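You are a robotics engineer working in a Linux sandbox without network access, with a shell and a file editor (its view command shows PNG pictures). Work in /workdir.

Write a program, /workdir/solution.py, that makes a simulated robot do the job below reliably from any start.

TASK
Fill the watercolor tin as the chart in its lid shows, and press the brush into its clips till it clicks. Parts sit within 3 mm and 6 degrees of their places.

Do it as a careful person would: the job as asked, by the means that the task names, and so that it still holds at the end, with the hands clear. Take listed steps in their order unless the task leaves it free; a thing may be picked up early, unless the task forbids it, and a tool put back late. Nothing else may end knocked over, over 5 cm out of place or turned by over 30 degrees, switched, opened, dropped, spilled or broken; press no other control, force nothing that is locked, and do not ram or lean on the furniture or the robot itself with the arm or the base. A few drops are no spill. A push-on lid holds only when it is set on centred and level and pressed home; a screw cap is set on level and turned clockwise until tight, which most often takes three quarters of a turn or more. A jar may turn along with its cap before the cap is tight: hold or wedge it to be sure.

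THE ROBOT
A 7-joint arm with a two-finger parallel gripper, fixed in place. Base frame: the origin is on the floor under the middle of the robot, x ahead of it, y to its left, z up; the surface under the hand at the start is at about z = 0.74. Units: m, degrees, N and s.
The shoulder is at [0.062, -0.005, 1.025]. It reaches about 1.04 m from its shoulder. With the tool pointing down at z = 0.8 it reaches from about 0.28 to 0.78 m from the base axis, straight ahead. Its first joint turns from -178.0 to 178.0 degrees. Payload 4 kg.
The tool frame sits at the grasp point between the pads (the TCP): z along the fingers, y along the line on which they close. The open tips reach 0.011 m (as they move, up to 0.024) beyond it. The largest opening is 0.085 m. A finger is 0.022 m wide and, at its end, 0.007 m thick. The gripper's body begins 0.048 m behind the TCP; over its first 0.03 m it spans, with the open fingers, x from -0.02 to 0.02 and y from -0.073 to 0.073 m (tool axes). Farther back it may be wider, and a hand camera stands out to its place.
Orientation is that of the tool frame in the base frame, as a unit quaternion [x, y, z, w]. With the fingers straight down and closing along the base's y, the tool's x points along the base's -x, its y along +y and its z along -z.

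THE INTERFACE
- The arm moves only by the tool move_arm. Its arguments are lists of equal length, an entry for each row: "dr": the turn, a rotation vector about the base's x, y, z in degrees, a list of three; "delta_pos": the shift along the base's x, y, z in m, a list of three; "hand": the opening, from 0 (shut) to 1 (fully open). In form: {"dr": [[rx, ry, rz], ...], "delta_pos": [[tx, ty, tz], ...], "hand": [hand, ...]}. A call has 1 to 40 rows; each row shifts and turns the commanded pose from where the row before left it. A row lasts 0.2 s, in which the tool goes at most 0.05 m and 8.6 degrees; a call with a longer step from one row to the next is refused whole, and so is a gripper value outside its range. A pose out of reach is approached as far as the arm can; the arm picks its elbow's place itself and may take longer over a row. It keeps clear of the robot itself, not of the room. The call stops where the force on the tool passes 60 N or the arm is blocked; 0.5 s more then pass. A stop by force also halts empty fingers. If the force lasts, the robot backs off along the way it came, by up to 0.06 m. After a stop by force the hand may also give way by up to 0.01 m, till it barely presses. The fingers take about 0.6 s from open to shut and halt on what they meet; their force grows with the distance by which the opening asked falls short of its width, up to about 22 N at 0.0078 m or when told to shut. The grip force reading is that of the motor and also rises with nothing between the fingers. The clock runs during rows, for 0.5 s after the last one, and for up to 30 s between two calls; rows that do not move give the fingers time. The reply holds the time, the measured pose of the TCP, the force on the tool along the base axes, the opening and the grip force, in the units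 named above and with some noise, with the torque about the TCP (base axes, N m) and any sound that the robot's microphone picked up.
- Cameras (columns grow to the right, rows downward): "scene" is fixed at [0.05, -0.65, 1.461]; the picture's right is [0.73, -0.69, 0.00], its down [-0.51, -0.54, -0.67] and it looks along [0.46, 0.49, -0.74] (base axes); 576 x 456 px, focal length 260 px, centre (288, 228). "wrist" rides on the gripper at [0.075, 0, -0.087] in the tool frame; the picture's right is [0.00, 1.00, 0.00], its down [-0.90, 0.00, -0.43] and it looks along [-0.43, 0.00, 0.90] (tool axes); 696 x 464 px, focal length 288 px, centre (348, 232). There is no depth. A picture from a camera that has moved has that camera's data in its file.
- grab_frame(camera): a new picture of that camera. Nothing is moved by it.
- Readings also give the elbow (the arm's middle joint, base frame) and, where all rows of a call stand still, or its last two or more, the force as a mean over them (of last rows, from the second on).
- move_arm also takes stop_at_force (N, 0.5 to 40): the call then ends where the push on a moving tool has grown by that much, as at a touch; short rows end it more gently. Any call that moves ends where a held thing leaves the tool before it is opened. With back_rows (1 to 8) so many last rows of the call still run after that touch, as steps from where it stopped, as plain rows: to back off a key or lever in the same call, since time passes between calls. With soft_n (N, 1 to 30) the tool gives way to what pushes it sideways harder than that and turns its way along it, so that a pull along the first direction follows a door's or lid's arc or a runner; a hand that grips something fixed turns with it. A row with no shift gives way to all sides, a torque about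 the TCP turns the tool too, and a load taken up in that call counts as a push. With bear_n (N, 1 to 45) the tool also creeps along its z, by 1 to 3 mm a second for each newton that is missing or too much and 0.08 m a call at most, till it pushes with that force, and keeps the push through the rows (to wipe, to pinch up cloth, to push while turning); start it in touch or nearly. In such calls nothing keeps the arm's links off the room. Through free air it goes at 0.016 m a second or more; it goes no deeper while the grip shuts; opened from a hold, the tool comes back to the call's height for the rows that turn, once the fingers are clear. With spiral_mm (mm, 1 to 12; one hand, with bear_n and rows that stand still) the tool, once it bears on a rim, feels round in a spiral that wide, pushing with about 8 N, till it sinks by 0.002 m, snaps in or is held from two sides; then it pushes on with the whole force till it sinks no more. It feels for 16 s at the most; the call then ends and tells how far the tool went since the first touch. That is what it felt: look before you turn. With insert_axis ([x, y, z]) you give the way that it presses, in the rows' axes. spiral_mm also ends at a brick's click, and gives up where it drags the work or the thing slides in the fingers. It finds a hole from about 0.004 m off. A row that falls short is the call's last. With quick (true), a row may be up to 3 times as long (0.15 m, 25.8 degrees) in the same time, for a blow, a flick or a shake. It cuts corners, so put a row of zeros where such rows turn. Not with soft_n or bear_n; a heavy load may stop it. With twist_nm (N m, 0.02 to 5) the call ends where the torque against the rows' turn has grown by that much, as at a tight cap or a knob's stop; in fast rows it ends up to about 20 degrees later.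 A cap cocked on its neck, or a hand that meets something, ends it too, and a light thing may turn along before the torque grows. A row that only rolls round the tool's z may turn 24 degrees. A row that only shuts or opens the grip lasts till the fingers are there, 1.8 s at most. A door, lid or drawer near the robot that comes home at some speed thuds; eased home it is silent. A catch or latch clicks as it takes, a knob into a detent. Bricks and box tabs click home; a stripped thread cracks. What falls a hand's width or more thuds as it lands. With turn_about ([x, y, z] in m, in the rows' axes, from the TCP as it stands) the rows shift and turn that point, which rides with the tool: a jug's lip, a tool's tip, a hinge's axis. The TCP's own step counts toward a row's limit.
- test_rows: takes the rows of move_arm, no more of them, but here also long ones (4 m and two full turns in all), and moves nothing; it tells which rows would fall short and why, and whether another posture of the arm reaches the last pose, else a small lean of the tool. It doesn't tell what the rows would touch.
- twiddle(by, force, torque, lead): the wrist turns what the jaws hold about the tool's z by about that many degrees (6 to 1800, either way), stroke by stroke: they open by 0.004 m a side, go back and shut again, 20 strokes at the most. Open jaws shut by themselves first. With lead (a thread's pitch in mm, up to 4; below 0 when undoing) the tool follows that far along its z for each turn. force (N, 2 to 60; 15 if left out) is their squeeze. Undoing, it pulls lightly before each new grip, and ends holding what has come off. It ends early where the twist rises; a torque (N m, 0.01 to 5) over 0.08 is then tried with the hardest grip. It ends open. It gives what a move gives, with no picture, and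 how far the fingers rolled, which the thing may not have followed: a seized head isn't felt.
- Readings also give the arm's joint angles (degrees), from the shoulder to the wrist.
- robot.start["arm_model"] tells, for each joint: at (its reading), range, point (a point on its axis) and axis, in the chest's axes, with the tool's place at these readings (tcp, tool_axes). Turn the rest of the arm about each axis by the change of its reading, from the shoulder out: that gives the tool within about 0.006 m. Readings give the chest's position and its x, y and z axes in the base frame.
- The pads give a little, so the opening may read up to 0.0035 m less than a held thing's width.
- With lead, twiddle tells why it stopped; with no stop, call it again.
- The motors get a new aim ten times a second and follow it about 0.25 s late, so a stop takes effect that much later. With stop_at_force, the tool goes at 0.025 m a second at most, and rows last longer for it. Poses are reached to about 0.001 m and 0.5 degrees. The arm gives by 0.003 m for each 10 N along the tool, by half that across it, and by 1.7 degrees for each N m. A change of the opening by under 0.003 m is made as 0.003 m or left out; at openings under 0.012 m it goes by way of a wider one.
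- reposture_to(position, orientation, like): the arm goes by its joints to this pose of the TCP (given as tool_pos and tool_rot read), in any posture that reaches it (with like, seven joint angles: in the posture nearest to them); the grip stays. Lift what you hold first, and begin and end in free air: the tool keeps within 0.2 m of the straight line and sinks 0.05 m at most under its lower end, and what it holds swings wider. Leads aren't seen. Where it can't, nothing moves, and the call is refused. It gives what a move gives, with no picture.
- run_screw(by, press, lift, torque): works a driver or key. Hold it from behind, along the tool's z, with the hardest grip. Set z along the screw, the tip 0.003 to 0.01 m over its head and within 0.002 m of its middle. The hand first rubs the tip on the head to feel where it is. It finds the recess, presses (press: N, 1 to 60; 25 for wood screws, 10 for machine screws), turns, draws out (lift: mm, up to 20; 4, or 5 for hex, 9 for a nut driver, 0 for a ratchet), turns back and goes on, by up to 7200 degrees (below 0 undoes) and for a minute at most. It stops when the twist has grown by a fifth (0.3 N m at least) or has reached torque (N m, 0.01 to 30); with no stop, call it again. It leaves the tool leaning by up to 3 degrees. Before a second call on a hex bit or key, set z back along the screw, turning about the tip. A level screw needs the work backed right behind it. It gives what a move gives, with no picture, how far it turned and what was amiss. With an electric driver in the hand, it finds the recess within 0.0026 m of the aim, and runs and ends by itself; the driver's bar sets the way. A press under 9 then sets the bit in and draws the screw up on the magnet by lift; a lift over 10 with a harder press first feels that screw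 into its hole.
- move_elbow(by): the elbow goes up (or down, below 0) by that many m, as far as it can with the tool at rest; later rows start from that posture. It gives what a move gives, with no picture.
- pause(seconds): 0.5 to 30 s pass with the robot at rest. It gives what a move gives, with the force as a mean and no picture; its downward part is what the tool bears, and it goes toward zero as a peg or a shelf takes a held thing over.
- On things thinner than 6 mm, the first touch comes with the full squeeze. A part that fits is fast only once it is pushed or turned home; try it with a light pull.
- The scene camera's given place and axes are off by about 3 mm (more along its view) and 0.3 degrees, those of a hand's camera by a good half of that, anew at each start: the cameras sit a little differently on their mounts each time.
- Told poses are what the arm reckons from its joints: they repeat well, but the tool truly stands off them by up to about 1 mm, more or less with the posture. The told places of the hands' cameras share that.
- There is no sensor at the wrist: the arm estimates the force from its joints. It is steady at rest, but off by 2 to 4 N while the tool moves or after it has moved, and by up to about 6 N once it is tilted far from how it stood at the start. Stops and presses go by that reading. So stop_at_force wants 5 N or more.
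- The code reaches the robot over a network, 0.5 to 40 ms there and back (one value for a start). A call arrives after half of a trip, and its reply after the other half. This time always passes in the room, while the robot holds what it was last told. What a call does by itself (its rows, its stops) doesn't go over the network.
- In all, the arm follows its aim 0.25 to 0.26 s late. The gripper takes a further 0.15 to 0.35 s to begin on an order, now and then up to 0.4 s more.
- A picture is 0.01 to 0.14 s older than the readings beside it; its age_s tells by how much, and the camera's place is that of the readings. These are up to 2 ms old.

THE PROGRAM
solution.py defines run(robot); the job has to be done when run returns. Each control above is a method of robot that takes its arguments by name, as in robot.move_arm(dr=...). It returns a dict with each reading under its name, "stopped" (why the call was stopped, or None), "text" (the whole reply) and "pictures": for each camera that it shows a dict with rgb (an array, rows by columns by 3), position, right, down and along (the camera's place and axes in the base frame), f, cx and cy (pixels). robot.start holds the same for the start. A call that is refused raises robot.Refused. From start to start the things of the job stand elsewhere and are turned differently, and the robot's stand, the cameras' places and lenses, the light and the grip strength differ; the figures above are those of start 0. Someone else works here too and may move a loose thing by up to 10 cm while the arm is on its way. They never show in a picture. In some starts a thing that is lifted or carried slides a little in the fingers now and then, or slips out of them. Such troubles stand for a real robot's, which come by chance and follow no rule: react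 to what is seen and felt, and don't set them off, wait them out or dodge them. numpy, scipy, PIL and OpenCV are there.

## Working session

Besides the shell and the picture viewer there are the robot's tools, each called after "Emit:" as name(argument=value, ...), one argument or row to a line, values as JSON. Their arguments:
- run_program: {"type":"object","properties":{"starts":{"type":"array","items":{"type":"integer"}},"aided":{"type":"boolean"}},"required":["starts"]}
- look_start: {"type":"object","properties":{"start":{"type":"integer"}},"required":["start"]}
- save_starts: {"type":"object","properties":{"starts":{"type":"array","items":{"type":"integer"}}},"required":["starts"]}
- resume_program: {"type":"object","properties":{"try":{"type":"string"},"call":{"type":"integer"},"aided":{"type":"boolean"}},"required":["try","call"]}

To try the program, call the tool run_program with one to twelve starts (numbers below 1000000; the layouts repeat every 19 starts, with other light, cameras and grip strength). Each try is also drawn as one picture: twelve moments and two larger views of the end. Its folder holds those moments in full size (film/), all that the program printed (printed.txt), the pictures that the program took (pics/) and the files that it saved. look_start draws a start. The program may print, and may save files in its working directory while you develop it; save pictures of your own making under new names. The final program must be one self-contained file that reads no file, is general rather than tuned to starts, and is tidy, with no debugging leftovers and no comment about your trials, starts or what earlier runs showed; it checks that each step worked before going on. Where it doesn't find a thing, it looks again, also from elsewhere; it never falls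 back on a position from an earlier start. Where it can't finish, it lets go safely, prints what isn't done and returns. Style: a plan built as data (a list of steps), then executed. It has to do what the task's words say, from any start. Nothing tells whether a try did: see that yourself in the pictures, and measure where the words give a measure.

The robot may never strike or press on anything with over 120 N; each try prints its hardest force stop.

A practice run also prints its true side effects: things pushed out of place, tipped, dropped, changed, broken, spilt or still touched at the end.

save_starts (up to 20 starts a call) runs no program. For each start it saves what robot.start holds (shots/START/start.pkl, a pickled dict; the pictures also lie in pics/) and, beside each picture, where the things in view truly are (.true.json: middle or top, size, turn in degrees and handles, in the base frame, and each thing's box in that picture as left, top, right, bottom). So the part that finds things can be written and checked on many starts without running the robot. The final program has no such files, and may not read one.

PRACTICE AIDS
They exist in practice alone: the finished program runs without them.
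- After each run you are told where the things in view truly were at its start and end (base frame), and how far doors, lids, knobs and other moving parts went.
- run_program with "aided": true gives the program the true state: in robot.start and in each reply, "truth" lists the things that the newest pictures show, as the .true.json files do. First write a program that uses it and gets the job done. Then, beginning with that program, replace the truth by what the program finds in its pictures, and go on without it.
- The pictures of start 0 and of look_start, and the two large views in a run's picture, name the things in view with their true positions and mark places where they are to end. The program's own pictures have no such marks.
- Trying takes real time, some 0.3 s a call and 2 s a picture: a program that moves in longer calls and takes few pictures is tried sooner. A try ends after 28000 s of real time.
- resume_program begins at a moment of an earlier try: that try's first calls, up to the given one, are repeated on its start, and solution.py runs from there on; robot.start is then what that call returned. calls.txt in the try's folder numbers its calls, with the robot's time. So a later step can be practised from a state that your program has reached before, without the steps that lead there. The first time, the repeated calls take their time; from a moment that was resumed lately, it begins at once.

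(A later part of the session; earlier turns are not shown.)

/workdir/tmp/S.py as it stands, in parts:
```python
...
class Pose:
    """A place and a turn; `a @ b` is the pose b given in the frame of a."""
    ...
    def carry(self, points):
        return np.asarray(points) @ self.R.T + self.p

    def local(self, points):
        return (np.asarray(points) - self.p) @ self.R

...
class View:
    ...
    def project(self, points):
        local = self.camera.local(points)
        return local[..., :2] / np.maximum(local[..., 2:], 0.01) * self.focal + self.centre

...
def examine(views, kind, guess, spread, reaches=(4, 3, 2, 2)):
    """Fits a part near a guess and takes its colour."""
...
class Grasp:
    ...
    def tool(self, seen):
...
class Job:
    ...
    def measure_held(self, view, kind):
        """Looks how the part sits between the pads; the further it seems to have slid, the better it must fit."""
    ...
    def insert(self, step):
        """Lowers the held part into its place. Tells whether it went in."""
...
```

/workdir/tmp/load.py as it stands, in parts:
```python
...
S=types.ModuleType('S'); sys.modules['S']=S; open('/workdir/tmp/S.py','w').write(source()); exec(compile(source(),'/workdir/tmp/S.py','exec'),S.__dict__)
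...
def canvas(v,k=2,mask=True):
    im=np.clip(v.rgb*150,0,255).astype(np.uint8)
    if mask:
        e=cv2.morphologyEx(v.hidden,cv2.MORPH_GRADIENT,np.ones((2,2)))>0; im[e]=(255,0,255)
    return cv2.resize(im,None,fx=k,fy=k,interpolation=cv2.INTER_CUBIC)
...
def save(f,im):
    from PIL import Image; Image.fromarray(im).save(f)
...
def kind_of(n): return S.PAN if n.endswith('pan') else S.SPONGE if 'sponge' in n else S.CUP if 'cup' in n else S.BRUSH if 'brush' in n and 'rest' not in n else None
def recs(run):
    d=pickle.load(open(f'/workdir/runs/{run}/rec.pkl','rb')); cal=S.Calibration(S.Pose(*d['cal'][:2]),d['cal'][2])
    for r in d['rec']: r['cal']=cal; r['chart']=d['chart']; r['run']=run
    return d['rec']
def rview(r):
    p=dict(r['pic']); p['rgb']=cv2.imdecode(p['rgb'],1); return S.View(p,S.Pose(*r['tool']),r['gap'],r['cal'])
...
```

```bash
cd /workdir && cat tmp/dev.py tmp/load.py tmp/ed.py tmp/sum.sh tmp/t24.py tmp/t27.py
```

```text
# ================= DEV
import pickle as _pk, time as _tm, traceback as _tb
np.set_printoptions(suppress=True, linewidth=200)
_D = dict(truth={}, n=0, call=0, t=0, step=None, rec=[])
def log(*a):
    with open('log.txt', 'a') as f: print(f"[{_D['call']} t{_D['t']:.0f} p{_D['n']}]", *a, file=f)
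class _Spy:
    def __init__(s, r): s.r = r; s.start = r.start; s.Refused = r.Refused
    def __getattr__(s, name):
        def call(**kw):
            o = getattr(s.r, name)(**kw); _D['call'] += 1; _D['t'] = o.get('t', _D['t'])
            if name == 'grab_frame':
                _D['n'] += 1; _D['now'] = {x['name']: x for x in o.get('truth', [])}; _D['truth'].update(_D['now']); _D['pic'] = o['pictures']['wrist']
            else:
                j = o.get('joint angles')
                if o.get('stopped') or o.get('heard'): log('   ', 'STOP', str(o.get('stopped')).replace('the force on the tool changed by as much as was asked', 'F').replace('stopped in ', '').split(';')[0], o.get('heard'), o.get('force'), o.get('tool_pos'))
                if j and (abs(j[2]) > 80 or abs(j[4]) > 100 or o['elbow'][2] < 1.03 or j[5] < 0 or abs(j[6]) > 165): log('    joints', j, o['elbow'])
                with open('moves.txt', 'a') as f: print(_D['call'], o.get('t'), len(kw.get('dr', [])), o.get('tool_pos'), j, o.get('finger_gap'), o.get('grasp_force'), o.get('force'), file=f)
            return o
        return call
_NAMES = [n + ' watercolor pan' for n in 'white yellow orange red pink purple blue teal green brown grey black'.split()] + ['yellow lifting sponge', 'small mixing cup', 'watercolor brush']
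def _tr(): 
    t = _D.get('now', {}).get(_D['name']); return t and (t['centre'], t.get('yaw'), t.get('tilt'))
def _fmt(P): return f"{np.round(P.p * 1000, 1)} {np.round(Rotation.from_matrix(P.R).as_euler('ZYX', degrees=True), 1)}"
def _keep(tag, job, **kw):
    pic = dict(_D['pic']); pic['rgb'] = cv2.imencode('.png', np.asarray(pic['rgb']))[1] if _SAVE else None
    _D['rec'].append(dict(tag=tag, n=_D['n'], name=_D['name'], pic=pic, tool=(job.arm.pose.p, job.arm.pose.R), gap=job.arm.gap, truth=_D.get('now'), tin=(job.table.tin.p, job.table.tin.R), seated=[_D['plan'].index(s) for s in job.table.seated], **kw))
_SAVE = True
def _wrap(cls, name):
    def deco(f):
        old = getattr(cls, name); setattr(cls, name, lambda self, *a, **k: f(old, self, *a, **k))
    return deco
@_wrap(Job, 'survey')
def _(old, self):
    plan = old(self); _D['plan'] = plan; c = self.calibration; _D['cal'] = (c.correction.p, c.correction.R, c.grey); _D['chart'] = [s.swatch for s in plan]
    log('survey tin', _fmt(self.table.tin), 'cal', _fmt(c.correction), c.grey, 'loose', len(self.table.loose), 'missing', [_NAMES[i] for i, s in enumerate(plan) if self.table.part_for(s) is None])
    return [s for i, s in enumerate(plan) if _ONLY is None or i in _ONLY]
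@_wrap(Job, 'attempt')
def _(old, self, step):
    _D['name'] = _NAMES[_D['plan'].index(step)]; log('==', _D['name'])
    try: return old(self, step)
    except Setback as e: log('  SETBACK', e); raise
@_wrap(Job, 'search')
def _(old, self, step):
    log('  SEARCH', self.last_places.get(step)); return old(self, step)
@_wrap(Job, 'look')
def _(old, self):
    v = old(self); _keep(_D.get('tag') or _ins.currentframe().f_back.f_back.f_code.co_name, self, held=self.held and (self.held.p, self.held.R)); return v
@_wrap(Job, 'survey_tin')
def _(old, self):
    _D['tag'] = 'tin%d' % _D['n']
    try: r = old(self)
    finally: _D['tag'] = None
    log('  survey_tin', _fmt(self.table.tin), len(r)); _D['views'] = r; return r
@_wrap(Job, 'search_tin')
def _(old, self, step):
    t0 = _tm.process_time(); r = old(self, step); s = self.table.part_for(step); t = _D['truth'].get(_D['name'])
    ok = s is not None and t and np.linalg.norm(s.middle - t['centre']) < 0.004
    log('  STRAY', 'ok' if ok else 'BAD', s and (np.round(s.middle * 1000, 1), round(s.pose.yaw), round(s.pose.tilt), round(s.quality, 2), s.stray), 'truth', t and (t['centre'], t['yaw'], t['tilt']), 'cpu', round(_tm.process_time() - t0))
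    return r
@_wrap(Job, 'insert')
def _(old, self, step):
    if _DROP and _D.setdefault('drops', []).count(step) < _DROP:
        _D['drops'].append(step); g = _D.setdefault('rng', np.random.default_rng(int(self.table.tin.p[1] * 1e5) % 1000)); tb = self.table
        for _ in range(50):
            xy = (g.uniform(-.15, .15), g.uniform(-.08, .21)) if g.random() < .6 else step.place.p[:2] + g.normal(0, .015, 2)
            goal = tb.tin @ flat(*xy, CARRY_Z, tb.placings(step, self.held)[0].yaw + g.normal(0, 15)) @ self.held.inverse()
            if reachable(goal) and to_polar(goal)[0] > .27: break
        self.travel(goal); self.arm.grip(self.arm.gap + .015); raise Setback('injected drop')
    return old(self, step)
@_wrap(Job, 'measure_tin')
def _(old, self, view, covers=()):
    r = old(self, view, covers); _D.setdefault('tq', []).append(round(_D['q'], 2))
    if r is None: log('  TIN LOST', _D['q'])
    return r
_fit, _examine = fit, examine
def fit(*a, **k):
    r = _fit(*a, **k); _D['q'] = r[1]; return r
def examine(*a, **k):
    _D['seen'] = _examine(*a, **k); return _D['seen']
@_wrap(Job, 'approach')
def _(old, self, step):
    s = old(self, step); log('  seen', np.round(s.middle * 1000, 1), round(s.pose.yaw, 1), 'q', round(s.quality, 2), 'truth', _tr(), 'mis', step.kind is PAN and round(mismatch(s.colours[0], step.swatch), 2)); return s
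@_wrap(Table, 'choose_grasp')
def _(old, self, step, seen):
    t = _tm.process_time(); g = old(self, step, seen); log('  grasp', list(vars(g).values()), 'r', round(to_polar(seen.pose)[0], 3), 'room', round(1000 * self.room(g.tool(seen), g.opening(seen.kind), self.obstacles(seen.middle, seen)), 1), 'cpu', round(_tm.process_time() - t, 1)); return g
@_wrap(Job, 'measure_held')
def _(old, self, view, kind):
    a = self.held; _D['rec'][-1]['tag'] = 'held'; r = old(self, view, kind)
    log('  held change', _fmt(a.inverse() @ self.held), 'gap', self.arm.gap, 'mid', np.round((view.tool @ self.held).carry((0, 0, kind.size[2] / 2)) * 1000, 1), 'truth', _tr()); return r
@_wrap(Job, 'set_aside')
def _(old, self, step):
    log('  ASIDE'); return old(self, step)
@_wrap(Arm, 'lower')
def _(old, self, z):
    a = self.aim; r = old(self, z); log('  lower', round(r * 1000, 1), 'drift', np.round((self.pose.p - a.p)[:2] * 1000, 1), 'F', self.push); return r
@_wrap(Job, 'in_place')
def _(old, self, step, views):
    _D['name'] = _NAMES[_D['plan'].index(step)]; r = old(self, step, views); seen = _D['seen']; t = _D['truth'].get(_D['name'])
    log('  in_place', len(views), step.kind.name, r, _fmt((self.table.tin @ step.place).inverse() @ seen.pose), 'q', round(seen.quality, 2), 'mis', round(seen.unlike(step.swatch), 2) if step.kind is PAN else 0, 'truth', t and (t['centre'], t['yaw'], t['tilt']), _D['name'][:6]); return r
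import inspect as _ins
_run = run
_ONLY = None
_DROP = 0
def run(robot):
    try: _run(_Spy(robot))
    except Exception: log(_tb.format_exc()); print('EXC', _tb.format_exc()[-300:])
    log('END cpu', round(_tm.process_time()), 'tin q', np.percentile(_D.get('tq', [0]), [0, 5, 50]))
    _pk.dump(dict(rec=_D['rec'], cal=_D.get('cal'), chart=_D.get('chart')), open('rec.pkl', 'wb'))
import glob,pickle,json,numpy as np,cv2
def source(): return ''.join(open(f).read() for f in sorted(glob.glob('/workdir/src/[0-9]*.py')))
import sys,types
S=types.ModuleType('S'); sys.modules['S']=S; open('/workdir/tmp/S.py','w').write(source()); exec(compile(source(),'/workdir/tmp/S.py','exec'),S.__dict__)
def pic(f):
    o=pickle.load(open(f,'rb')); return o['pictures']['wrist'],o.get('gap',o.get('finger_gap',0.0852))
def truth(st):
    d={}
    for cam in ['scene','wrist']:
        for x in json.load(open(f'/workdir/shots/{st}/pics/000_{cam}.true.json'))['things']: d[x['name']]=x
    return d
def canvas(v,k=2,mask=True):
    im=np.clip(v.rgb*150,0,255).astype(np.uint8)
    if mask:
        e=cv2.morphologyEx(v.hidden,cv2.MORPH_GRADIENT,np.ones((2,2)))>0; im[e]=(255,0,255)
    return cv2.resize(im,None,fx=k,fy=k,interpolation=cv2.INTER_CUBIC)
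def draw(im,v,outline,pose,k=2,col=(0,255,0),ticks=True):
    P=pose.carry(outline[:,0]); px=v.project(P); al=v.project(P+1e-4*outline[:,1]@pose.R.T)-px; al/=np.linalg.norm(al,axis=1,keepdims=True)+1e-12
    ac=np.c_[al[:,1],-al[:,0]]
    for p,a in zip(px,ac):
        q=(p+.5)*k-.5
        if not np.all(np.abs(q)<5000): continue
        cv2.circle(im,tuple(np.round(q*16).astype(int)),12,col,-1,cv2.LINE_AA,4)
        if ticks: cv2.line(im,tuple(np.round(q*16).astype(int)),tuple(np.round((q+a*5)*16).astype(int)),col,1,cv2.LINE_AA,4)
def save(f,im):
    from PIL import Image; Image.fromarray(im).save(f)
def tpose(t,h):
    return None
SETS={int(r.split('start')[1]):r for r in sorted(glob.glob('/workdir/runs/00[46]_start*'))}
def told(p): 
    R=S.Rotation.from_matrix(np.c_[p['right'],p['down'],p['along']]).as_matrix(); return S.Pose(p['position'],R)@S.CAMERA_MOUNT.inverse()
def survey(st):
    shots=[(p,told(p),0.0851) for p in [pic(f)[0] for f in sorted(glob.glob(SETS[st]+'/sv*.pkl'))]]
    c=S.calibrate(shots); return [S.View(p,t,g,c).without_hand() for p,t,g in shots],c
def struth(st):
    d=truth(st)
    for f in sorted(glob.glob(SETS[st]+'/sv*.pkl')):
        for x in pickle.load(open(f,'rb')).get('truth',[]): d[x['name']]=x
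    return d
np.set_printoptions(suppress=True,linewidth=200)

def kind_of(n): return S.PAN if n.endswith('pan') else S.SPONGE if 'sponge' in n else S.CUP if 'cup' in n else S.BRUSH if 'brush' in n and 'rest' not in n else None
def recs(run):
    d=pickle.load(open(f'/workdir/runs/{run}/rec.pkl','rb')); cal=S.Calibration(S.Pose(*d['cal'][:2]),d['cal'][2])
    for r in d['rec']: r['cal']=cal; r['chart']=d['chart']; r['run']=run
    return d['rec']
def rview(r):
    p=dict(r['pic']); p['rgb']=cv2.imdecode(p['rgb'],1); return S.View(p,S.Pose(*r['tool']),r['gap'],r['cal'])
def tpose(t):
    return S.flat(t['centre'][0],t['centre'][1],t['centre'][2]-t['size'][2]/2,t.get('yaw',0))
NAMES=[n + ' watercolor pan' for n in 'white yellow orange red pink purple blue teal green brown grey black'.split()] + ['yellow lifting sponge', 'small mixing cup', 'watercolor brush']
def sub(f,*pairs):
    f='/workdir/src/'+f; s=open(f).read()
    for a,b in pairs:
        assert a in s,(f,a); s=s.replace(a,b)
    open(f,'w').write(s)
def cut(f,a,b,new):
    f='/workdir/src/'+f; s=open(f).read(); i=s.index(a); j=s.index(b,i) if b else len(s)
    open(f,'w').write(s[:i]+new+s[j:])
for d in runs/$1_start*; do echo "--- ${d#*start}" $(grep -E "lower|held change|ASIDE|==|SETBACK|STRAY|SEARCH|TIN LOST|in_place . \w+ False|left the" $d/log.txt | awk '/==/{printf "|%s:", substr($5,1,3) (substr($6,1,1)=="l"?"S":"")} /ASIDE/{printf " A"} /SEARCH/{printf " ?"} /left the/{printf " SLIP"} /STRAY/{printf " STRAY-%s",$5} /TIN LOST/{printf " TINLOST"} /False/&&/in_place/{printf " NOTIN"} /SETBACK/{printf " [%s %s %s %s]",$6,$7,$8,$9} /held change/{h=1} /lower/{if(h) printf " %s", $5; h=0}' | cut -c1-700); done
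import sys; sys.path.insert(0,'tmp')
from load import *
class J(S.Job):
    def __init__(s): pass
    def check_grip(s): pass
ims=[];K=4
for a in sys.argv[1:]:
    run,n=a.split(':'); R=[r for r in recs(run) if r['n']==int(n)][0]
    v=rview(R); k=kind_of(R['name']); t=R['truth'][R['name']]
    if R['tag']=='held':
        j=J(); j.held=S.Pose(*R['held']); j.measure_held(v,k); P=v.tool@j.held
    else: P=S.examine([v],k,tpose(t),(3,3,.7,.5,.5,8)).pose
    im=canvas(v,K,False); draw(im,v,k.outline(v,P),P,K,(255,0,0),False)
    c=(v.project(np.array(t['centre']))*K).astype(int); im=np.pad(im,((240,240),(240,240),(0,0))); ims.append(im[c[1]+40:c[1]+400,c[0]:c[0]+480])
while len(ims)%3: ims.append(ims[0]*0)
save('tmp/o.png',np.vstack([np.hstack(ims[k:k+3]) for k in range(0,len(ims),3)]))
from load import *
import sys,os
from multiprocessing import Pool
class J(S.Job):
    def __init__(s): pass
    def check_grip(s): pass
def work(run):
    out=[]; last=None
    for r in recs(run):
        if r['tag']!='held' or not r['truth'] or r['name'] not in r['truth']: continue
        k=kind_of(r['name']); t=r['truth'][r['name']]
        if (r['name'],r['n']-1)==last and run=='012_start23': last=(r['name'],r['n']); continue
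        last=(r['name'],r['n'])
        v=rview(r); j=J(); a=j.held=S.Pose(*r['held']); j.measure_held(v,k)
        mid=(0,0,k.size[2]/2); T=v.tool.local(t['centre'])
        e0=(a.carry(mid)-T)*1000; e1=(j.held.carry(mid)-T)*1000
        if np.abs(e0).max()>20: continue
        ch=S.Rotation.from_matrix(j.held.R@a.R.T).as_euler('ZYX',degrees=True)
        q=S.examine([v],k,v.tool@j.held,(.1,.1,.1,.1,.1,.1),(2,)).quality; q0=S.examine([v],k,v.tool@a,(.4,.2,.4,.1,.1,.1),(3,2,)).quality
        out.append((run,r['n'],r['name'],k.name,np.r_[e0,e1,ch[1],q0,q,t['tilt'],(v.tool@j.held).tilt,(v.tool@a).tilt]))
    return out
runs=[os.path.basename(r) for a in sys.argv[1:] for r in sorted(glob.glob('/workdir/runs/'+a)) if os.path.exists(r+'/rec.pkl')]
O=sum(Pool(2).map(work,runs),[])
for k in ('pan','sponge','cup','brush'):
    e=np.array([o[4] for o in O if o[3]==k]); print(k,len(e),'med',np.median(e,0).round(2),'std',e.std(0).round(2)[:7],'q',np.percentile(e[:,8],[0,5,20]).round(2))
    m=np.median(e,0)
    for o in O:
        if o[3]==k and (np.abs(o[4][:6]-m[:6])[[0,3]].max()>1.4 or np.abs(o[4][:6]-m[:6]).max()>2.2 or o[4][8]<0.55): print('   ',o[0][:3],o[0][9:],o[1],o[2][:6],'prior',o[4][:3].round(1),'fit',o[4][3:6].round(1),'pitch',o[4][6].round(1),'q',o[4][7:9].round(2),'tilt true/fit/prior',o[4][9:].round())
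```

```bash
cd /workdir/tmp && cat > t29.py <<'E'
from load import *
import sys,os
from multiprocessing import Pool
class J(S.Job):
    def __init__(s): pass
    def check_grip(s): pass
def work(run):
    out=[]
    for r in recs(run):
        if r['tag']!='held' or not r['truth'] or r['name'] not in r['truth'] or 'sponge' not in r['name']: continue
        k=kind_of(r['name']); t=r['truth'][r['name']]
        v=rview(r); j=J(); a=j.held=S.Pose(*r['held']); j.measure_held(v,k)
        mid=(0,0,k.size[2]/2); T=v.tool.local(t['centre'])
        e0=(a.carry(mid)-T)*1000; e1=(j.held.carry(mid)-T)*1000
        ch=S.Rotation.from_matrix(j.held.R@a.R.T).as_euler('ZYX',degrees=True)
        q=S.examine([v],k,v.tool@j.held,(.1,.1,.1,.1,.1,.1),(2,)).quality; q0=S.examine([v],k,v.tool@a,(.4,.2,.4,.1,.1,.1),(3,2,)).quality
        print(run,r['n'],'gap',r['gap'],'prior',e0.round(1),'fit',e1.round(1),'ch',ch.round(1),'q',round(q0,2),round(q,2),'tilt true/fit/prior',t['tilt'],round((v.tool@j.held).tilt),round((v.tool@a).tilt), 'held', (a.carry(mid)*1000).round(1), round(v.tool.tilt))
runs=[os.path.basename(r) for a in sys.argv[1:] for r in sorted(glob.glob('/workdir/runs/'+a)) if os.path.exists(r+'/rec.pkl')]
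for r in runs: work(r)
E
python3 t29.py '01*'; cd ..; grep -A14 "== yellow lifting" runs/013_start28/log.txt | cut -c1-220
```

```text
010_start19 55 gap 0.0256 prior [ 1.2  0.1 -0. ] fit [ 1.5  0.2 -0.8] ch [ 0.1  0.3 -0. ] q 0.95 0.95 tilt true/fit/prior 1 0 0 held [ 0.1  0.  23. ] 0
[305 t400 p69] == yellow lifting sponge
[305 t400 p69]   grasp [270, 41, 0, 0, 0, 0.006] r 0.901 room 62.8 cpu 0.1
[307 t404 p70]   seen [676.6 653.4 749.5] 121.4 q 0.96 truth ([0.677, 0.654, 0.749], -59.0, 0) mis False
[307 t404 p70]   grasp [270, 41, 0, 0, 0, 0.006] r 0.901 room 62.9 cpu 0.1
[311 t410 p70]   lower -0.8 drift [-0.1 -0.2] F -0.7
[313 t412 p70]   ASIDE
[314 t416 p70]     joints [61.6, 51.0, 30.4, 103.9, 26.8, -9.8, -57.3] [0.2221, 0.287, 1.287]
[315 t416 p71]   held change [-0.   0.3 -2. ] [-0.2 -0.   0. ] gap 0.0299 mid [606.8 386.9 779.4] truth ([0.607, 0.387, 0.779], -70.0, 0)
[316 t417 p71]     joints [62.1, 52.7, 31.0, 103.8, 25.8, -11.1, -57.4] [0.223, 0.2941, 1.2772]
[317 t419 p71]     joints [62.4, 55.4, 31.6, 103.7, 23.2, -13.4, -56.3] [0.2269, 0.306, 1.261]
[317 t419 p71]   lower 0.5 drift [ 0.5 -0.3] F 2.1
[318 t420 p71]     joints [62.4, 55.6, 31.6, 103.7, 23.1, -13.5, -56.3] [0.2269, 0.3061, 1.2601]
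[319 t421 p71]     joints [59.8, 45.4, 27.3, 103.4, 26.6, -4.4, -53.9] [0.2168, 0.258, 1.318]
[319 t421 p71]   grasp [0, 0, 0, 0, 0, 0.006] r 0.671 room 55.5 cpu 0.0
[321 t424 p72]   seen [608.4 386.3 749. ] 109.9 q 0.65 truth ([0.608, 0.387, 0.749], -70.0, 0) mis FalseTraceback (most recent call last):
  File "/workdir/tmp/t29.py", line 19, in <module>
    for r in runs: work(r)
                   ~~~~^^^
  File "/workdir/tmp/t29.py", line 9, in work
    for r in recs(run):
             ~~~~^^^^^
  File "/workdir/tmp/load.py", line 44, in recs
    d=pickle.load(open(f'/workdir/runs/{run}/rec.pkl','rb')); cal=S.Calibration(S.Pose(*d['cal'][:2]),d['cal'][2])
                                                                                        ~~~~~~~~^^^^
TypeError: 'NoneType' object is not subscriptable
```

```bash
cd /workdir/tmp && python3 t29.py '010*2[0-4]' '011*' '012*' '013*' 2>&1 | tail -40; cd ..; grep -A30 "== yellow lifting" runs/013_start28/log.txt | tail -16| cut -c1-220
```

```text
Traceback (most recent call last):
  File "/workdir/tmp/t29.py", line 19, in <module>
    for r in runs: work(r)
                   ~~~~^^^
  File "/workdir/tmp/t29.py", line 9, in work
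    for r in recs(run):
             ~~~~^^^^^
  File "/workdir/tmp/load.py", line 44, in recs
    d=pickle.load(open(f'/workdir/runs/{run}/rec.pkl','rb')); cal=S.Calibration(S.Pose(*d['cal'][:2]),d['cal'][2])
                                                                                        ~~~~~~~~^^^^
TypeError: 'NoneType' object is not subscriptable
[321 t424 p72]   grasp [0, 0, 0, 0, 0, 0.006] r 0.672 room 55.0 cpu 0.0
[325 t430 p72]   lower -0.5 drift [ 0.4 -0.1] F -2.2
[329 t436 p73]   held change [-1.9 -0.1 -3.4] [-0.2 -0.3  0. ] gap 0.0245 mid [555.8  55.7 778.6] truth ([0.555, 0.057, 0.782], -90.0, 0)
[332 t440 p73]   lower 0.6 drift [ 0.2 -0.1] F 0.6
[337 t444 p75]   in_place 2 sponge True [-2.3  0.1  2.2] [0.5 2.7 0.1] q 0.79 mis 0 truth ([0.556, 0.059, 0.757], -90.0, 10) yellow
[337 t444 p75] == small mixing cup
[337 t444 p75]   grasp [285, 0, 0, 0, 0, 0.006] r 0.456 room 600.0 cpu 0.0
[339 t448 p76]   seen [ 458.2 -231.9  749.1] 42.4 q 0.99 truth ([0.458, -0.232, 0.749], 133.0, 0) mis False
[339 t448 p76]   grasp [285, 0, 0, 0, 0, 0.006] r 0.457 room 598.4 cpu 0.0
[343 t454 p76]   lower -0.3 drift [ 0.2 -0.3] F -0.5
[347 t460 p77]   held change [ 0.6 -0.   0.9] [0.  0.2 0. ] gap 0.036 mid [638.1  58.1 783.9] truth ([0.638, 0.058, 0.783], -105.0, 0)
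[349 t463 p77]   lower 0.2 drift [-0.8 -0. ] F -0.2
[354 t466 p79]   in_place 2 cup True [0.7 0.4 0.4] [ 0.1 -0.6 -0.4] q 0.94 mis 0 truth ([0.638, 0.057, 0.754], -105.0, 0) small 
[366 t478 p85]   survey_tin [596.7 168.1 740. ] [-90.2   0.    0. ] 6
[366 t478 p85]   in_place 6 pan True [0.1 0.3 1.1] [-0.2  1.1  0.8] q 1.0 mis 0.01 truth ([0.639, 0.286, 0.753], -90.0, 0) white 
[366 t478 p85]   in_place 6 pan True [-0.4  0.3  1.2] [-0.1  1.6  0.5] q 0.98 mis 0.02 truth ([0.638, 0.251, 0.753], 90.0, 0) yellow
```

```bash
cd /workdir/tmp && sed -i "s/^for r in runs: work(r)/for r in runs:\n    try: work(r)\n    except TypeError: pass/" t29.py && python3 t29.py '01*' 2>&1 | tail -40; cd ..; for d in runs/01[0-3]*; do echo $d; grep -E "in_place . sponge" $d/log.txt | cut -d' ' -f5- | cut -c1-150; done
```

```text
010_start19 55 gap 0.0256 prior [ 1.2  0.1 -0. ] fit [ 1.5  0.2 -0.8] ch [ 0.1  0.3 -0. ] q 0.95 0.95 tilt true/fit/prior 1 0 0 held [ 0.1  0.  23. ] 0
010_start21 57 gap 0.0256 prior [-0.1  0.2 -1.5] fit [-0.4  0.2  0.8] ch [ 0.2  0.2 -0.1] q 0.6 0.66 tilt true/fit/prior 3 0 0 held [-0.2  0.  20.4] 21
010_start21 59 gap 0.0248 prior [-1.1 -0.1  0.1] fit [ 0.2 -0.2  0.2] ch [-0.3  0.5 -0. ] q 0.76 0.79 tilt true/fit/prior 0 0 0 held [ 0.1  0.  21.5] 0
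010_start21 97 gap 0.0296 prior [-7.   0.2  8.6] fit [-7.   0.2  8.6] ch [0. 0. 0.] q 0.09 0.1 tilt true/fit/prior 21 0 0 held [-0.6  0.  24.7] 0
010_start21 100 gap 0.0256 prior [-0.9 -0.1 -0.8] fit [-1.7 -0.1  2.5] ch [ 0.1 -0.2  0. ] q 0.84 0.9 tilt true/fit/prior 0 0 0 held [-0.3  0.  21.6] 0
010_start22 57 gap 0.0255 prior [-1.2 -0.1  0.4] fit [-1.1 -0.1  1.3] ch [ 0.1 -0.3  0. ] q 0.88 0.88 tilt true/fit/prior 0 0 0 held [-0.1  0.  21.4] 0
010_start23 62 gap 0.0255 prior [-0.5  0.2 -1.8] fit [-1.1  0.3 -0.7] ch [-0.1  0.4  0.2] q 0.68 0.74 tilt true/fit/prior 0 0 0 held [-3.5  0.  22.3] 46
010_start23 64 gap 0.0235 prior [-1.1  0.3 -0.6] fit [-0.6  0.2 -0.3] ch [-0.3  0.7 -0.1] q 0.76 0.81 tilt true/fit/prior 0 0 0 held [ 0.4  0.  22. ] 0
010_start23 93 gap 0.0319 prior [ 9.2 -0.3  9.4] fit [ 9.2 -0.3  9.4] ch [0. 0. 0.] q 0.05 0.05 tilt true/fit/prior 28 0 0 held [ 0.1  0.  23.8] 0
010_start23 95 gap 0.0255 prior [-1.1  0.4 -1.4] fit [-0.5  0.4  0.1] ch [-0.1  0.3 -0. ] q 0.81 0.93 tilt true/fit/prior 0 0 0 held [-0.2  0.  21.1] 0
010_start24 60 gap 0.0256 prior [-1.  -0.4 -3.1] fit [ 0.9 -0.5 -1.1] ch [ 0.   5.4 -0. ] q 0.38 0.9 tilt true/fit/prior 0 5 0 held [-0.3  0.  21.5] 0
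010_start24 76 gap 0.0317 prior [-18.7  -0.1  11.7] fit [-18.7  -0.1  11.7] ch [0. 0. 0.] q 0.1 0.09 tilt true/fit/prior 6 0 0 held [-0.1  0.  24.9] 0
010_start24 79 gap 0.0256 prior [-1.2 -0.1 -0.7] fit [-0.8 -0.1  1. ] ch [ 0.3 -0.2 -0. ] q 0.86 0.88 tilt true/fit/prior 0 0 0 held [-0.5  0.  22.8] 0
011_start25 358 gap 0.0244 prior [-0.5  0.3 -0.9] fit [-0.9  0.4  2.4] ch [ 0.4 -0.   0. ] q 0.36 0.91 tilt true/fit/prior 8 0 0 held [-0.1  0.  21.8] 8
011_start25 367 gap 0.0244 prior [-0.5  0.1 -0.9] fit [-0.8  0.1  1.3] ch [ 0.1 -0.3 -0. ] q 0.89 0.86 tilt true/fit/prior 1 0 0 held [-0.4  0.  21.6] 10
011_start25 772 gap 0.024 prior [-0.6 -0.6 -3. ] fit [-0.6 -0.5  2.1] ch [0.2 0.1 0. ] q 0.19 0.7 tilt true/fit/prior 12 0 0 held [ 0.4  0.  22. ] 11
011_start25 857 gap 0.0244 prior [-1.1 -0.6 -2.9] fit [-1.  -0.6  2. ] ch [-0.   0.1 -0. ] q 0.24 0.76 tilt true/fit/prior 10 0 0 held [-0.4  0.  22.3] 10
011_start25 866 gap 0.0244 prior [ 0.4  0.2 -0.8] fit [ 1.1  0.3 -3. ] ch [-0.1 -0.5  0.1] q 0.77 0.89 tilt true/fit/prior 4 1 0 held [ 0.5  0.  22.5] 11
012_start21 69 gap 0.024 prior [-0.3  0.6 -1. ] fit [-1.6  0.6  1.3] ch [ 0.1 -0.1 -0.1] q 0.6 0.74 tilt true/fit/prior 1 0 0 held [-1.   0.  20.7] 20
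012_start21 71 gap 0.024 prior [-0.6 -0.1 -0.7] fit [-0.4 -0.1  0.4] ch [-0.1  0.3  0. ] q 0.79 0.78 tilt true/fit/prior 0 0 0 held [-0.1  0.  21.6] 0
012_start23 208 gap 0.0241 prior [ 0.1  0.4 -2.1] fit [-0.8  0.4  0.6] ch [ 0.1  0.1 -0.1] q 0.7 0.8 tilt true/fit/prior 0 0 0 held [-3.1  0.  22.1] 46
012_start23 210 gap 0.0241 prior [-0.4 -0.1 -1.2] fit [-1.1 -0.2  1.1] ch [-0.2  0.3  0. ] q 0.88 0.93 tilt true/fit/prior 0 0 0 held [ 0.   0.  21.3] 0
012_start26 80 gap 0.0241 prior [ 0.1  1.2 -0.2] fit [-0.9  1.3  3.4] ch [0.2 0.6 0. ] q 0.38 0.6 tilt true/fit/prior 1 0 0 held [ 0.   0.  21.8] 1
012_start28 141 gap 0.0299 prior [ 0.1 -0.3 -1.7] fit [-0.8 -0.3  1. ] ch [ 0.1  0.3 -0.1] q 0.75 0.81 tilt true/fit/prior 1 0 0 held [-3.7  0.  21.5] 41
012_start28 143 gap 0.0245 prior [-0.2  0.1 -0.6] fit [-1.9  0.2  2.9] ch [0.  0.3 0.1] q 0.57 0.76 tilt true/fit/prior 0 0 0 held [ 0.1  0.  21.7] 0
012_start30 75 gap 0.0224 prior [-1.3 -0.  -1.6] fit [-1.  -0.   0.1] ch [ 0.1 -0.1  0. ] q 0.57 0.59 tilt true/fit/prior 1 0 0 held [ 0.3  0.  21.7] 0
012_start30 76 gap 0.0224 prior [ 1.  -0.1 -3.2] fit [ 0.8 -0.1 -3.2] ch [ 0.2 -0.  -0. ] q 0.72 0.73 tilt true/fit/prior 5 0 0 held [ 3.  -0.1 19.4] 8
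012_start30 77 gap 0.0224 prior [ 1.4 -0.7 -2.9] fit [ 0.7 -0.8 -1.9] ch [ 0.2  0.6 -0. ] q 0.61 0.59 tilt true/fit/prior 0 1 0 held [ 2.8 -0.1 19.4] 8
012_start31 118 gap 0.0244 prior [-0.   0.  -0.6] fit [-1.2 -0.3  1.9] ch [-0.6  0.4 -0.1] q 0.45 0.72 tilt true/fit/prior 0 1 0 held [-0.2  0.  21.4] 0
013_start23 70 gap 0.0241 prior [-0.4  0.7 -2. ] fit [-1.1  0.8  0.1] ch [0.1 0.2 0.1] q 0.72 0.78 tilt true/fit/prior 0 0 0 held [-3.8  0.  22. ] 46
013_start23 72 gap 0.0241 prior [ 0.4  0.7 -1. ] fit [-1.   0.7  2. ] ch [ 0.2  0.  -0.1] q 0.86 0.93 tilt true/fit/prior 0 0 0 held [-0.7  0.  22. ] 0
013_start26 70 gap 0.0241 prior [-0.2  0.1 -0.5] fit [-0.5  0.2  1.8] ch [0.5 0.8 0. ] q 0.36 0.62 tilt true/fit/prior 0 1 0 held [-0.2  0.  21.7] 0
013_start27 64 gap 0.03 prior [ 0.1 -0.3 -0.5] fit [-1.1 -0.5  2.4] ch [ 0.1  0.1 -0.2] q 0.5 0.75 tilt true/fit/prior 0 0 0 held [-0.3  0.  22.1] 5
013_start27 66 gap 0.0244 prior [ 0.5  0.2 -1.7] fit [-0.1  0.2  0.9] ch [ 0.1  0.2 -0. ] q 0.57 0.83 tilt true/fit/prior 0 1 0 held [ 0.1  0.  21.3] 0
013_start28 71 gap 0.0299 prior [ 1.7  0.1 -1.7] fit [ 0.1  0.1 -0.5] ch [ 0.2 -0.  -0.1] q 0.73 0.77 tilt true/fit/prior 0 0 0 held [-2.7  0.  21.4] 41
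013_start28 73 gap 0.0245 prior [ 0.7  0.7 -0. ] fit [-1.2  0.8  3.4] ch [0.2 0.3 0. ] q 0.71 0.81 tilt true/fit/prior 0 0 0 held [ 0.4  0.  21.7] 1
013_start29 71 gap 0.024 prior [ 0.1 -0.7 -0.3] fit [-0.7 -0.7  0.6] ch [-0.2 -0.1  0.1] q 0.78 0.83 tilt true/fit/prior 0 0 0 held [ 0.4  0.  22.2] 0
013_start31 71 gap 0.0244 prior [-0.1 -0.4 -0.3] fit [ 0.1 -0.5  0.4] ch [ 0.1  0.7 -0.1] q 0.67 0.72 tilt true/fit/prior 0 1 0 held [-0.4  0.  22.1] 0
013_start33 71 gap 0.0241 prior [-0.8  0.6 -1.9] fit [-0.3  0.7 -0.9] ch [-0.  -0.   0.2] q 0.75 0.73 tilt true/fit/prior 0 0 0 held [-3.5  0.  22.7] 41
013_start33 73 gap 0.0241 prior [-1.1  0.3 -0.7] fit [-1.9  0.3  2.7] ch [ 0.1  0.1 -0. ] q 0.62 0.83 tilt true/fit/prior 0 0 0 held [-0.3  0.  22. ] 0
runs/010_start19
runs/010_start20
runs/010_start21
runs/010_start22
runs/010_start23
runs/010_start24
runs/011_start20
 in_place 6 sponge False [ 0.1 -0.   3.2] [-0.1 -1.8 -0.4] q 0.5 mis 0 truth ([0.739, 0.218, 0.749], 115.0, 0) yellow
 in_place 6 sponge False [0.2 0.2 3.4] [-0.3 -1.7  0.4] q 0.5 mis 0 truth ([0.488, -0.184, 0.755], 96.0, 90) yellow
 in_place 2 sponge True [ 1.4 -0.1  0.4] [ 0.3 -0.2  0.5] q 0.73 mis 0 truth ([0.484, -0.204, 0.755], 104.0, 90) yellow
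 in_place 6 sponge True [-0.9 -0.4  0.8] [-1.3  5.2 -0.4] q 0.56 mis 0 truth ([0.484, -0.204, 0.755], 104.0, 90) yellow
 in_place 6 sponge True [-0.2  0.1  2.3] [-0.7 -0.3 -0.2] q 0.66 mis 0 truth ([0.571, -0.175, 0.754], 92.0, 180) yellow
runs/011_start25
 in_place 2 sponge False [0.8 0.6 2.6] [-0.5 -3.5  0.9] q 0.71 mis 0 truth ([0.578, -0.049, 0.757], -81.0, 8) yellow
 in_place 2 sponge True [ 0.3 -0.   0. ] [-0.6  0.  -0.1] q 0.82 mis 0 truth ([0.578, -0.05, 0.754], -81.0, 0) yellow
 in_place 6 sponge True [-1.   0.1  0.7] [-1.2  5.8 -1.3] q 0.61 mis 0 truth ([0.578, -0.05, 0.754], -81.0, 0) yellow
 in_place 6 sponge False [-1.3 -0.1  0.5] [-0.5  7.  -1.1] q 0.6 mis 0 truth ([0.63, -0.037, 0.754], -77.0, 0) yellow
 in_place 2 sponge True [0.3 0.3 0.2] [ 0.8 -0.3  1.2] q 0.64 mis 0 truth ([0.645, -0.03, 0.754], -76.0, 0) yellow
 in_place 6 sponge False [-0.7  0.4  2.6] [-0.4  1.8  0.1] q 0.56 mis 0 truth ([0.645, -0.03, 0.754], -76.0, 0) yellow
 in_place 2 sponge False [0.7 0.5 2.8] [-1.  -3.1  1.2] q 0.65 mis 0 truth ([0.645, -0.03, 0.757], -76.0, 8) yellow
 in_place 2 sponge True [ 0.5 -0.1 -0. ] [-0.2  0.2  0.3] q 0.74 mis 0 truth ([0.644, -0.03, 0.754], -76.0, 0) yellow
 in_place 6 sponge True [-0.8  0.6  2.3] [0.1 1.1 2.8] q 0.63 mis 0 truth ([0.644, -0.03, 0.754], -76.0, 0) yellow
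runs/012_start21
 in_place 2 sponge True [-1.   0.4  0. ] [-0.   0.7  0.6] q 0.71 mis 0 truth ([0.562, 0.069, 0.754], -87.0, 0) yellow
 in_place 6 sponge True [-1.5  0.2  0.9] [-0.1  3.2 -0.5] q 0.75 mis 0 truth ([0.562, 0.069, 0.754], -87.0, 0) yellow
 in_place 6 sponge True [-1.6  0.1  1. ] [ 0.   2.9 -0.8] q 0.7 mis 0 truth ([0.562, 0.069, 0.754], -87.0, 0) yellow
runs/012_start23
 in_place 2 sponge True [-0.4  0.2  0.4] [0.3 0.7 0.5] q 0.71 mis 0 truth ([0.574, 0.134, 0.754], -89.0, 0) yellow
 in_place 6 sponge True [-0.8  0.2  0.9] [ 0.2  2.3 -0.3] q 0.71 mis 0 truth ([0.574, 0.134, 0.754], -89.0, 0) yellow
 in_place 6 sponge True [-0.8 -0.2  0.8] [ 0.5  2.3 -1.4] q 0.65 mis 0 truth ([0.574, 0.134, 0.754], -89.0, 0) yellow
 in_place 6 sponge True [-0.9  0.1  0.8] [ 0.2  2.9 -0.3] q 0.65 mis 0 truth ([0.574, 0.134, 0.754], -89.0, 0) yellow
 in_place 6 sponge True [-0.9 -0.   0.9] [ 0.5  2.5 -0.9] q 0.65 mis 0 truth ([0.574, 0.134, 0.754], -89.0, 0) yellow
runs/012_start26
 in_place 2 sponge True [-1.   0.5  0.6] [0.4 0.  1. ] q 0.74 mis 0 truth ([0.469, 0.139, 0.754], -172.0, 0) yellow
 in_place 6 sponge True [-0.6  0.2  0.5] [ 0.4 -0.5  0.9] q 0.85 mis 0 truth ([0.469, 0.139, 0.754], -172.0, 0) yellow
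 in_place 6 sponge True [-0.7  0.1  0.5] [0.2 0.2 0.5] q 0.91 mis 0 truth ([0.469, 0.139, 0.754], -172.0, 0) yellow
runs/012_start28
 in_place 2 sponge True [-1.7 -0.1  0.8] [-0.1  0.3  0.4] q 0.85 mis 0 truth ([0.555, 0.058, 0.754], -90.0, 0) yellow
 in_place 6 sponge True [-1.2 -0.2  0.6] [-0.   2.6 -0.5] q 0.8 mis 0 truth ([0.555, 0.058, 0.754], -90.0, 0) yellow
 in_place 6 sponge True [-1.1 -0.4  0.5] [-0.1  2.2 -0.6] q 0.74 mis 0 truth ([0.555, 0.058, 0.754], -90.0, 0) yellow
 in_place 6 sponge True [-1.1 -0.3  0.6] [-0.4  2.7 -0.8] q 0.77 mis 0 truth ([0.555, 0.058, 0.754], -90.0, 0) yellow
runs/012_start30
 in_place 2 sponge True [0.7 0.3 0.3] [0.2 0.4 0.8] q 0.69 mis 0 truth ([0.568, -0.009, 0.754], -9.0, 0) yellow
 in_place 6 sponge True [-0.   0.   0.6] [-0.2  1.7  0.3] q 0.87 mis 0 truth ([0.568, -0.009, 0.754], -9.0, 0) yellow
 in_place 6 sponge True [-0.   0.1  0.6] [-0.2  2.1  0.3] q 0.87 mis 0 truth ([0.568, -0.009, 0.754], -9.0, 0) yellow
runs/012_start31
 in_place 2 sponge True [-0.8  0.6 -0.2] [-0.5  1.4 -0.5] q 0.7 mis 0 truth ([0.379, 0.021, 0.754], 150.0, 0) yellow
 in_place 6 sponge True [-0.6  0.5 -0.1] [-0.2  0.7 -0.5] q 0.79 mis 0 truth ([0.379, 0.021, 0.754], 150.0, 0) yellow
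 in_place 6 sponge True [-0.7  0.3 -0.1] [-0.2  1.  -1. ] q 0.82 mis 0 truth ([0.379, 0.021, 0.754], 150.0, 0) yellow
 in_place 6 sponge True [-0.6  0.4 -0.2] [-0.1  1.  -0.7] q 0.83 mis 0 truth ([0.379, 0.021, 0.754], 150.0, 0) yellow
 in_place 6 sponge True [-0.5  0.3 -0.1] [ 0.5  0.1 -1.1] q 0.79 mis 0 truth ([0.379, 0.021, 0.754], 150.0, 0) yellow
runs/013_start23
 in_place 2 sponge True [-0.5  0.2 -0.5] [0.2 0.5 0.8] q 0.74 mis 0 truth ([0.574, 0.134, 0.754], -89.0, 0) yellow
 in_place 6 sponge True [-0.3 -0.  -0.6] [ 0.6  1.  -1.1] q 0.95 mis 0 truth ([0.574, 0.134, 0.754], -89.0, 0) yellow
 in_place 6 sponge True [-0.4 -0.  -0.5] [ 0.5  1.2 -1. ] q 0.94 mis 0 truth ([0.574, 0.134, 0.754], -89.0, 0) yellow
runs/013_start26
 in_place 2 sponge True [-0.7  0.  -0.1] [0.9 0.5 0.9] q 0.73 mis 0 truth ([0.471, 0.139, 0.754], -171.0, 0) yellow
 in_place 6 sponge True [ 0.  -0.3  0.6] [1.4 0.4 1.1] q 0.89 mis 0 truth ([0.471, 0.139, 0.754], -171.0, 0) yellow
 in_place 6 sponge True [ 0.1 -0.3  0.8] [ 1.3 -0.4  1.1] q 0.91 mis 0 truth ([0.471, 0.139, 0.754], -171.0, 0) yellow
runs/013_start27
 in_place 2 sponge True [-0.3  0.4 -0.9] [ 0.  -0.   0.3] q 0.73 mis 0 truth ([0.571, -0.011, 0.754], -101.0, 0) yellow
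 in_place 6 sponge True [-0.7  0.3 -0.5] [ 0.6  2.  -0.7] q 0.87 mis 0 truth ([0.571, -0.011, 0.754], -101.0, 0) yellow
 in_place 6 sponge True [-0.7  0.2 -0.4] [ 0.6  1.6 -1. ] q 0.92 mis 0 truth ([0.571, -0.011, 0.754], -101.0, 0) yellow
runs/013_start28
 in_place 2 sponge True [-2.3  0.1  2.2] [0.5 2.7 0.1] q 0.79 mis 0 truth ([0.556, 0.059, 0.757], -90.0, 10) yellow
 in_place 6 sponge True [-1.2  0.3  0.6] [ 0.8  2.8 -0.6] q 0.78 mis 0 truth ([0.556, 0.059, 0.757], -90.0, 10) yellow
 in_place 6 sponge True [-1.2  0.3  0.5] [ 0.8  3.2 -0.5] q 0.89 mis 0 truth ([0.556, 0.059, 0.757], -90.0, 10) yellow
runs/013_start29
 in_place 2 sponge True [ 0.3  0.2 -0.3] [ 0.3 -0.7  1.4] q 0.85 mis 0 truth ([0.553, -0.167, 0.754], 93.0, 0) yellow
 in_place 6 sponge True [ 0.  -0.2 -1.3] [-0.3  0.2 -0.1] q 0.96 mis 0 truth ([0.553, -0.167, 0.754], 93.0, 0) yellow
 in_place 6 sponge True [-0.1 -0.2 -1.1] [-0.4  0.8 -0.3] q 0.94 mis 0 truth ([0.553, -0.167, 0.754], 93.0, 0) yellow
runs/013_start31
 in_place 2 sponge True [-0.4  0.5 -0.4] [0.8 0.3 0.5] q 0.71 mis 0 truth ([0.379, 0.021, 0.754], 151.0, 0) yellow
 in_place 6 sponge True [-0.3  0.  -0.1] [ 0.   2.6 -0.9] q 0.82 mis 0 truth ([0.379, 0.021, 0.754], 151.0, 0) yellow
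 in_place 6 sponge True [ 0.1  0.  -0.2] [ 0.1  1.1 -1.1] q 0.82 mis 0 truth ([0.379, 0.021, 0.754], 151.0, 0) yellow
runs/013_start32
 in_place 6 sponge True [ 1.2 -0.1  1.6] [ 0.2 -2.6 -0.8] q 0.66 mis 0 truth ([0.634, 0.453, 0.749], -43.0, 0) yellow
 in_place 6 sponge True [ 0.6 -0.2 -1.5] [-0.1 -0.6 -0.7] q 0.72 mis 0 truth ([0.634, 0.453, 0.749], -43.0, 0) yellow
runs/013_start33
 in_place 2 sponge True [-0.7 -0.2  0.3] [0.2 0.2 0.6] q 0.86 mis 0 truth ([0.544, 0.089, 0.754], -90.0, 0) yellow
 in_place 6 sponge True [ 0.2 -0.7 -0.7] [ 0.3  0.7 -1.1] q 0.9 mis 0 truth ([0.544, 0.089, 0.754], -90.0, 0) yellow
 in_place 6 sponge True [ 0.2 -0.6 -0.8] [ 0.3  0.7 -0.7] q 0.9 mis 0 truth ([0.544, 0.089, 0.754], -90.0, 0) yellow
```

```bash
cd /workdir && cat > tmp/t30.py <<'E'
import sys; sys.path.insert(0,'tmp')
from load import *
ims=[];K=5
for a in sys.argv[1:]:
    run,n=a.split(':'); R=[r for r in recs(run) if r['n']==int(n)][0]
    v=rview(R); t=R['truth']['yellow lifting sponge']
    im=canvas(v,K,False)
    c=(v.project(np.array(t['centre']))*K).astype(int); im=np.pad(im,((240,240),(240,240),(0,0))); ims.append(im[c[1]+40:c[1]+440,c[0]:c[0]+480])
while len(ims)%3: ims.append(ims[0]*0)
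save('tmp/o.png',np.vstack([np.hstack(ims[k:k+3]) for k in range(0,len(ims),3)]))
E
python3 tmp/t30.py 013_start28:72 013_start28:73 013_start28:74 013_start28:75 013_start29:71 013_start29:72; python3 -c "
import sys; sys.path.insert(0,'tmp')
from load import *
print([r for r in recs('013_start28') if r['n']==74][0]['truth']['yellow lifting sponge'])"
```

```text
{'name': 'yellow lifting sponge', 'centre': [0.556, 0.059, 0.757], 'size': [0.036, 0.03, 0.018], 'yaw': -90.0, 'tilt': 10, 'foot_top_z': [0.745, 0.769]}
```

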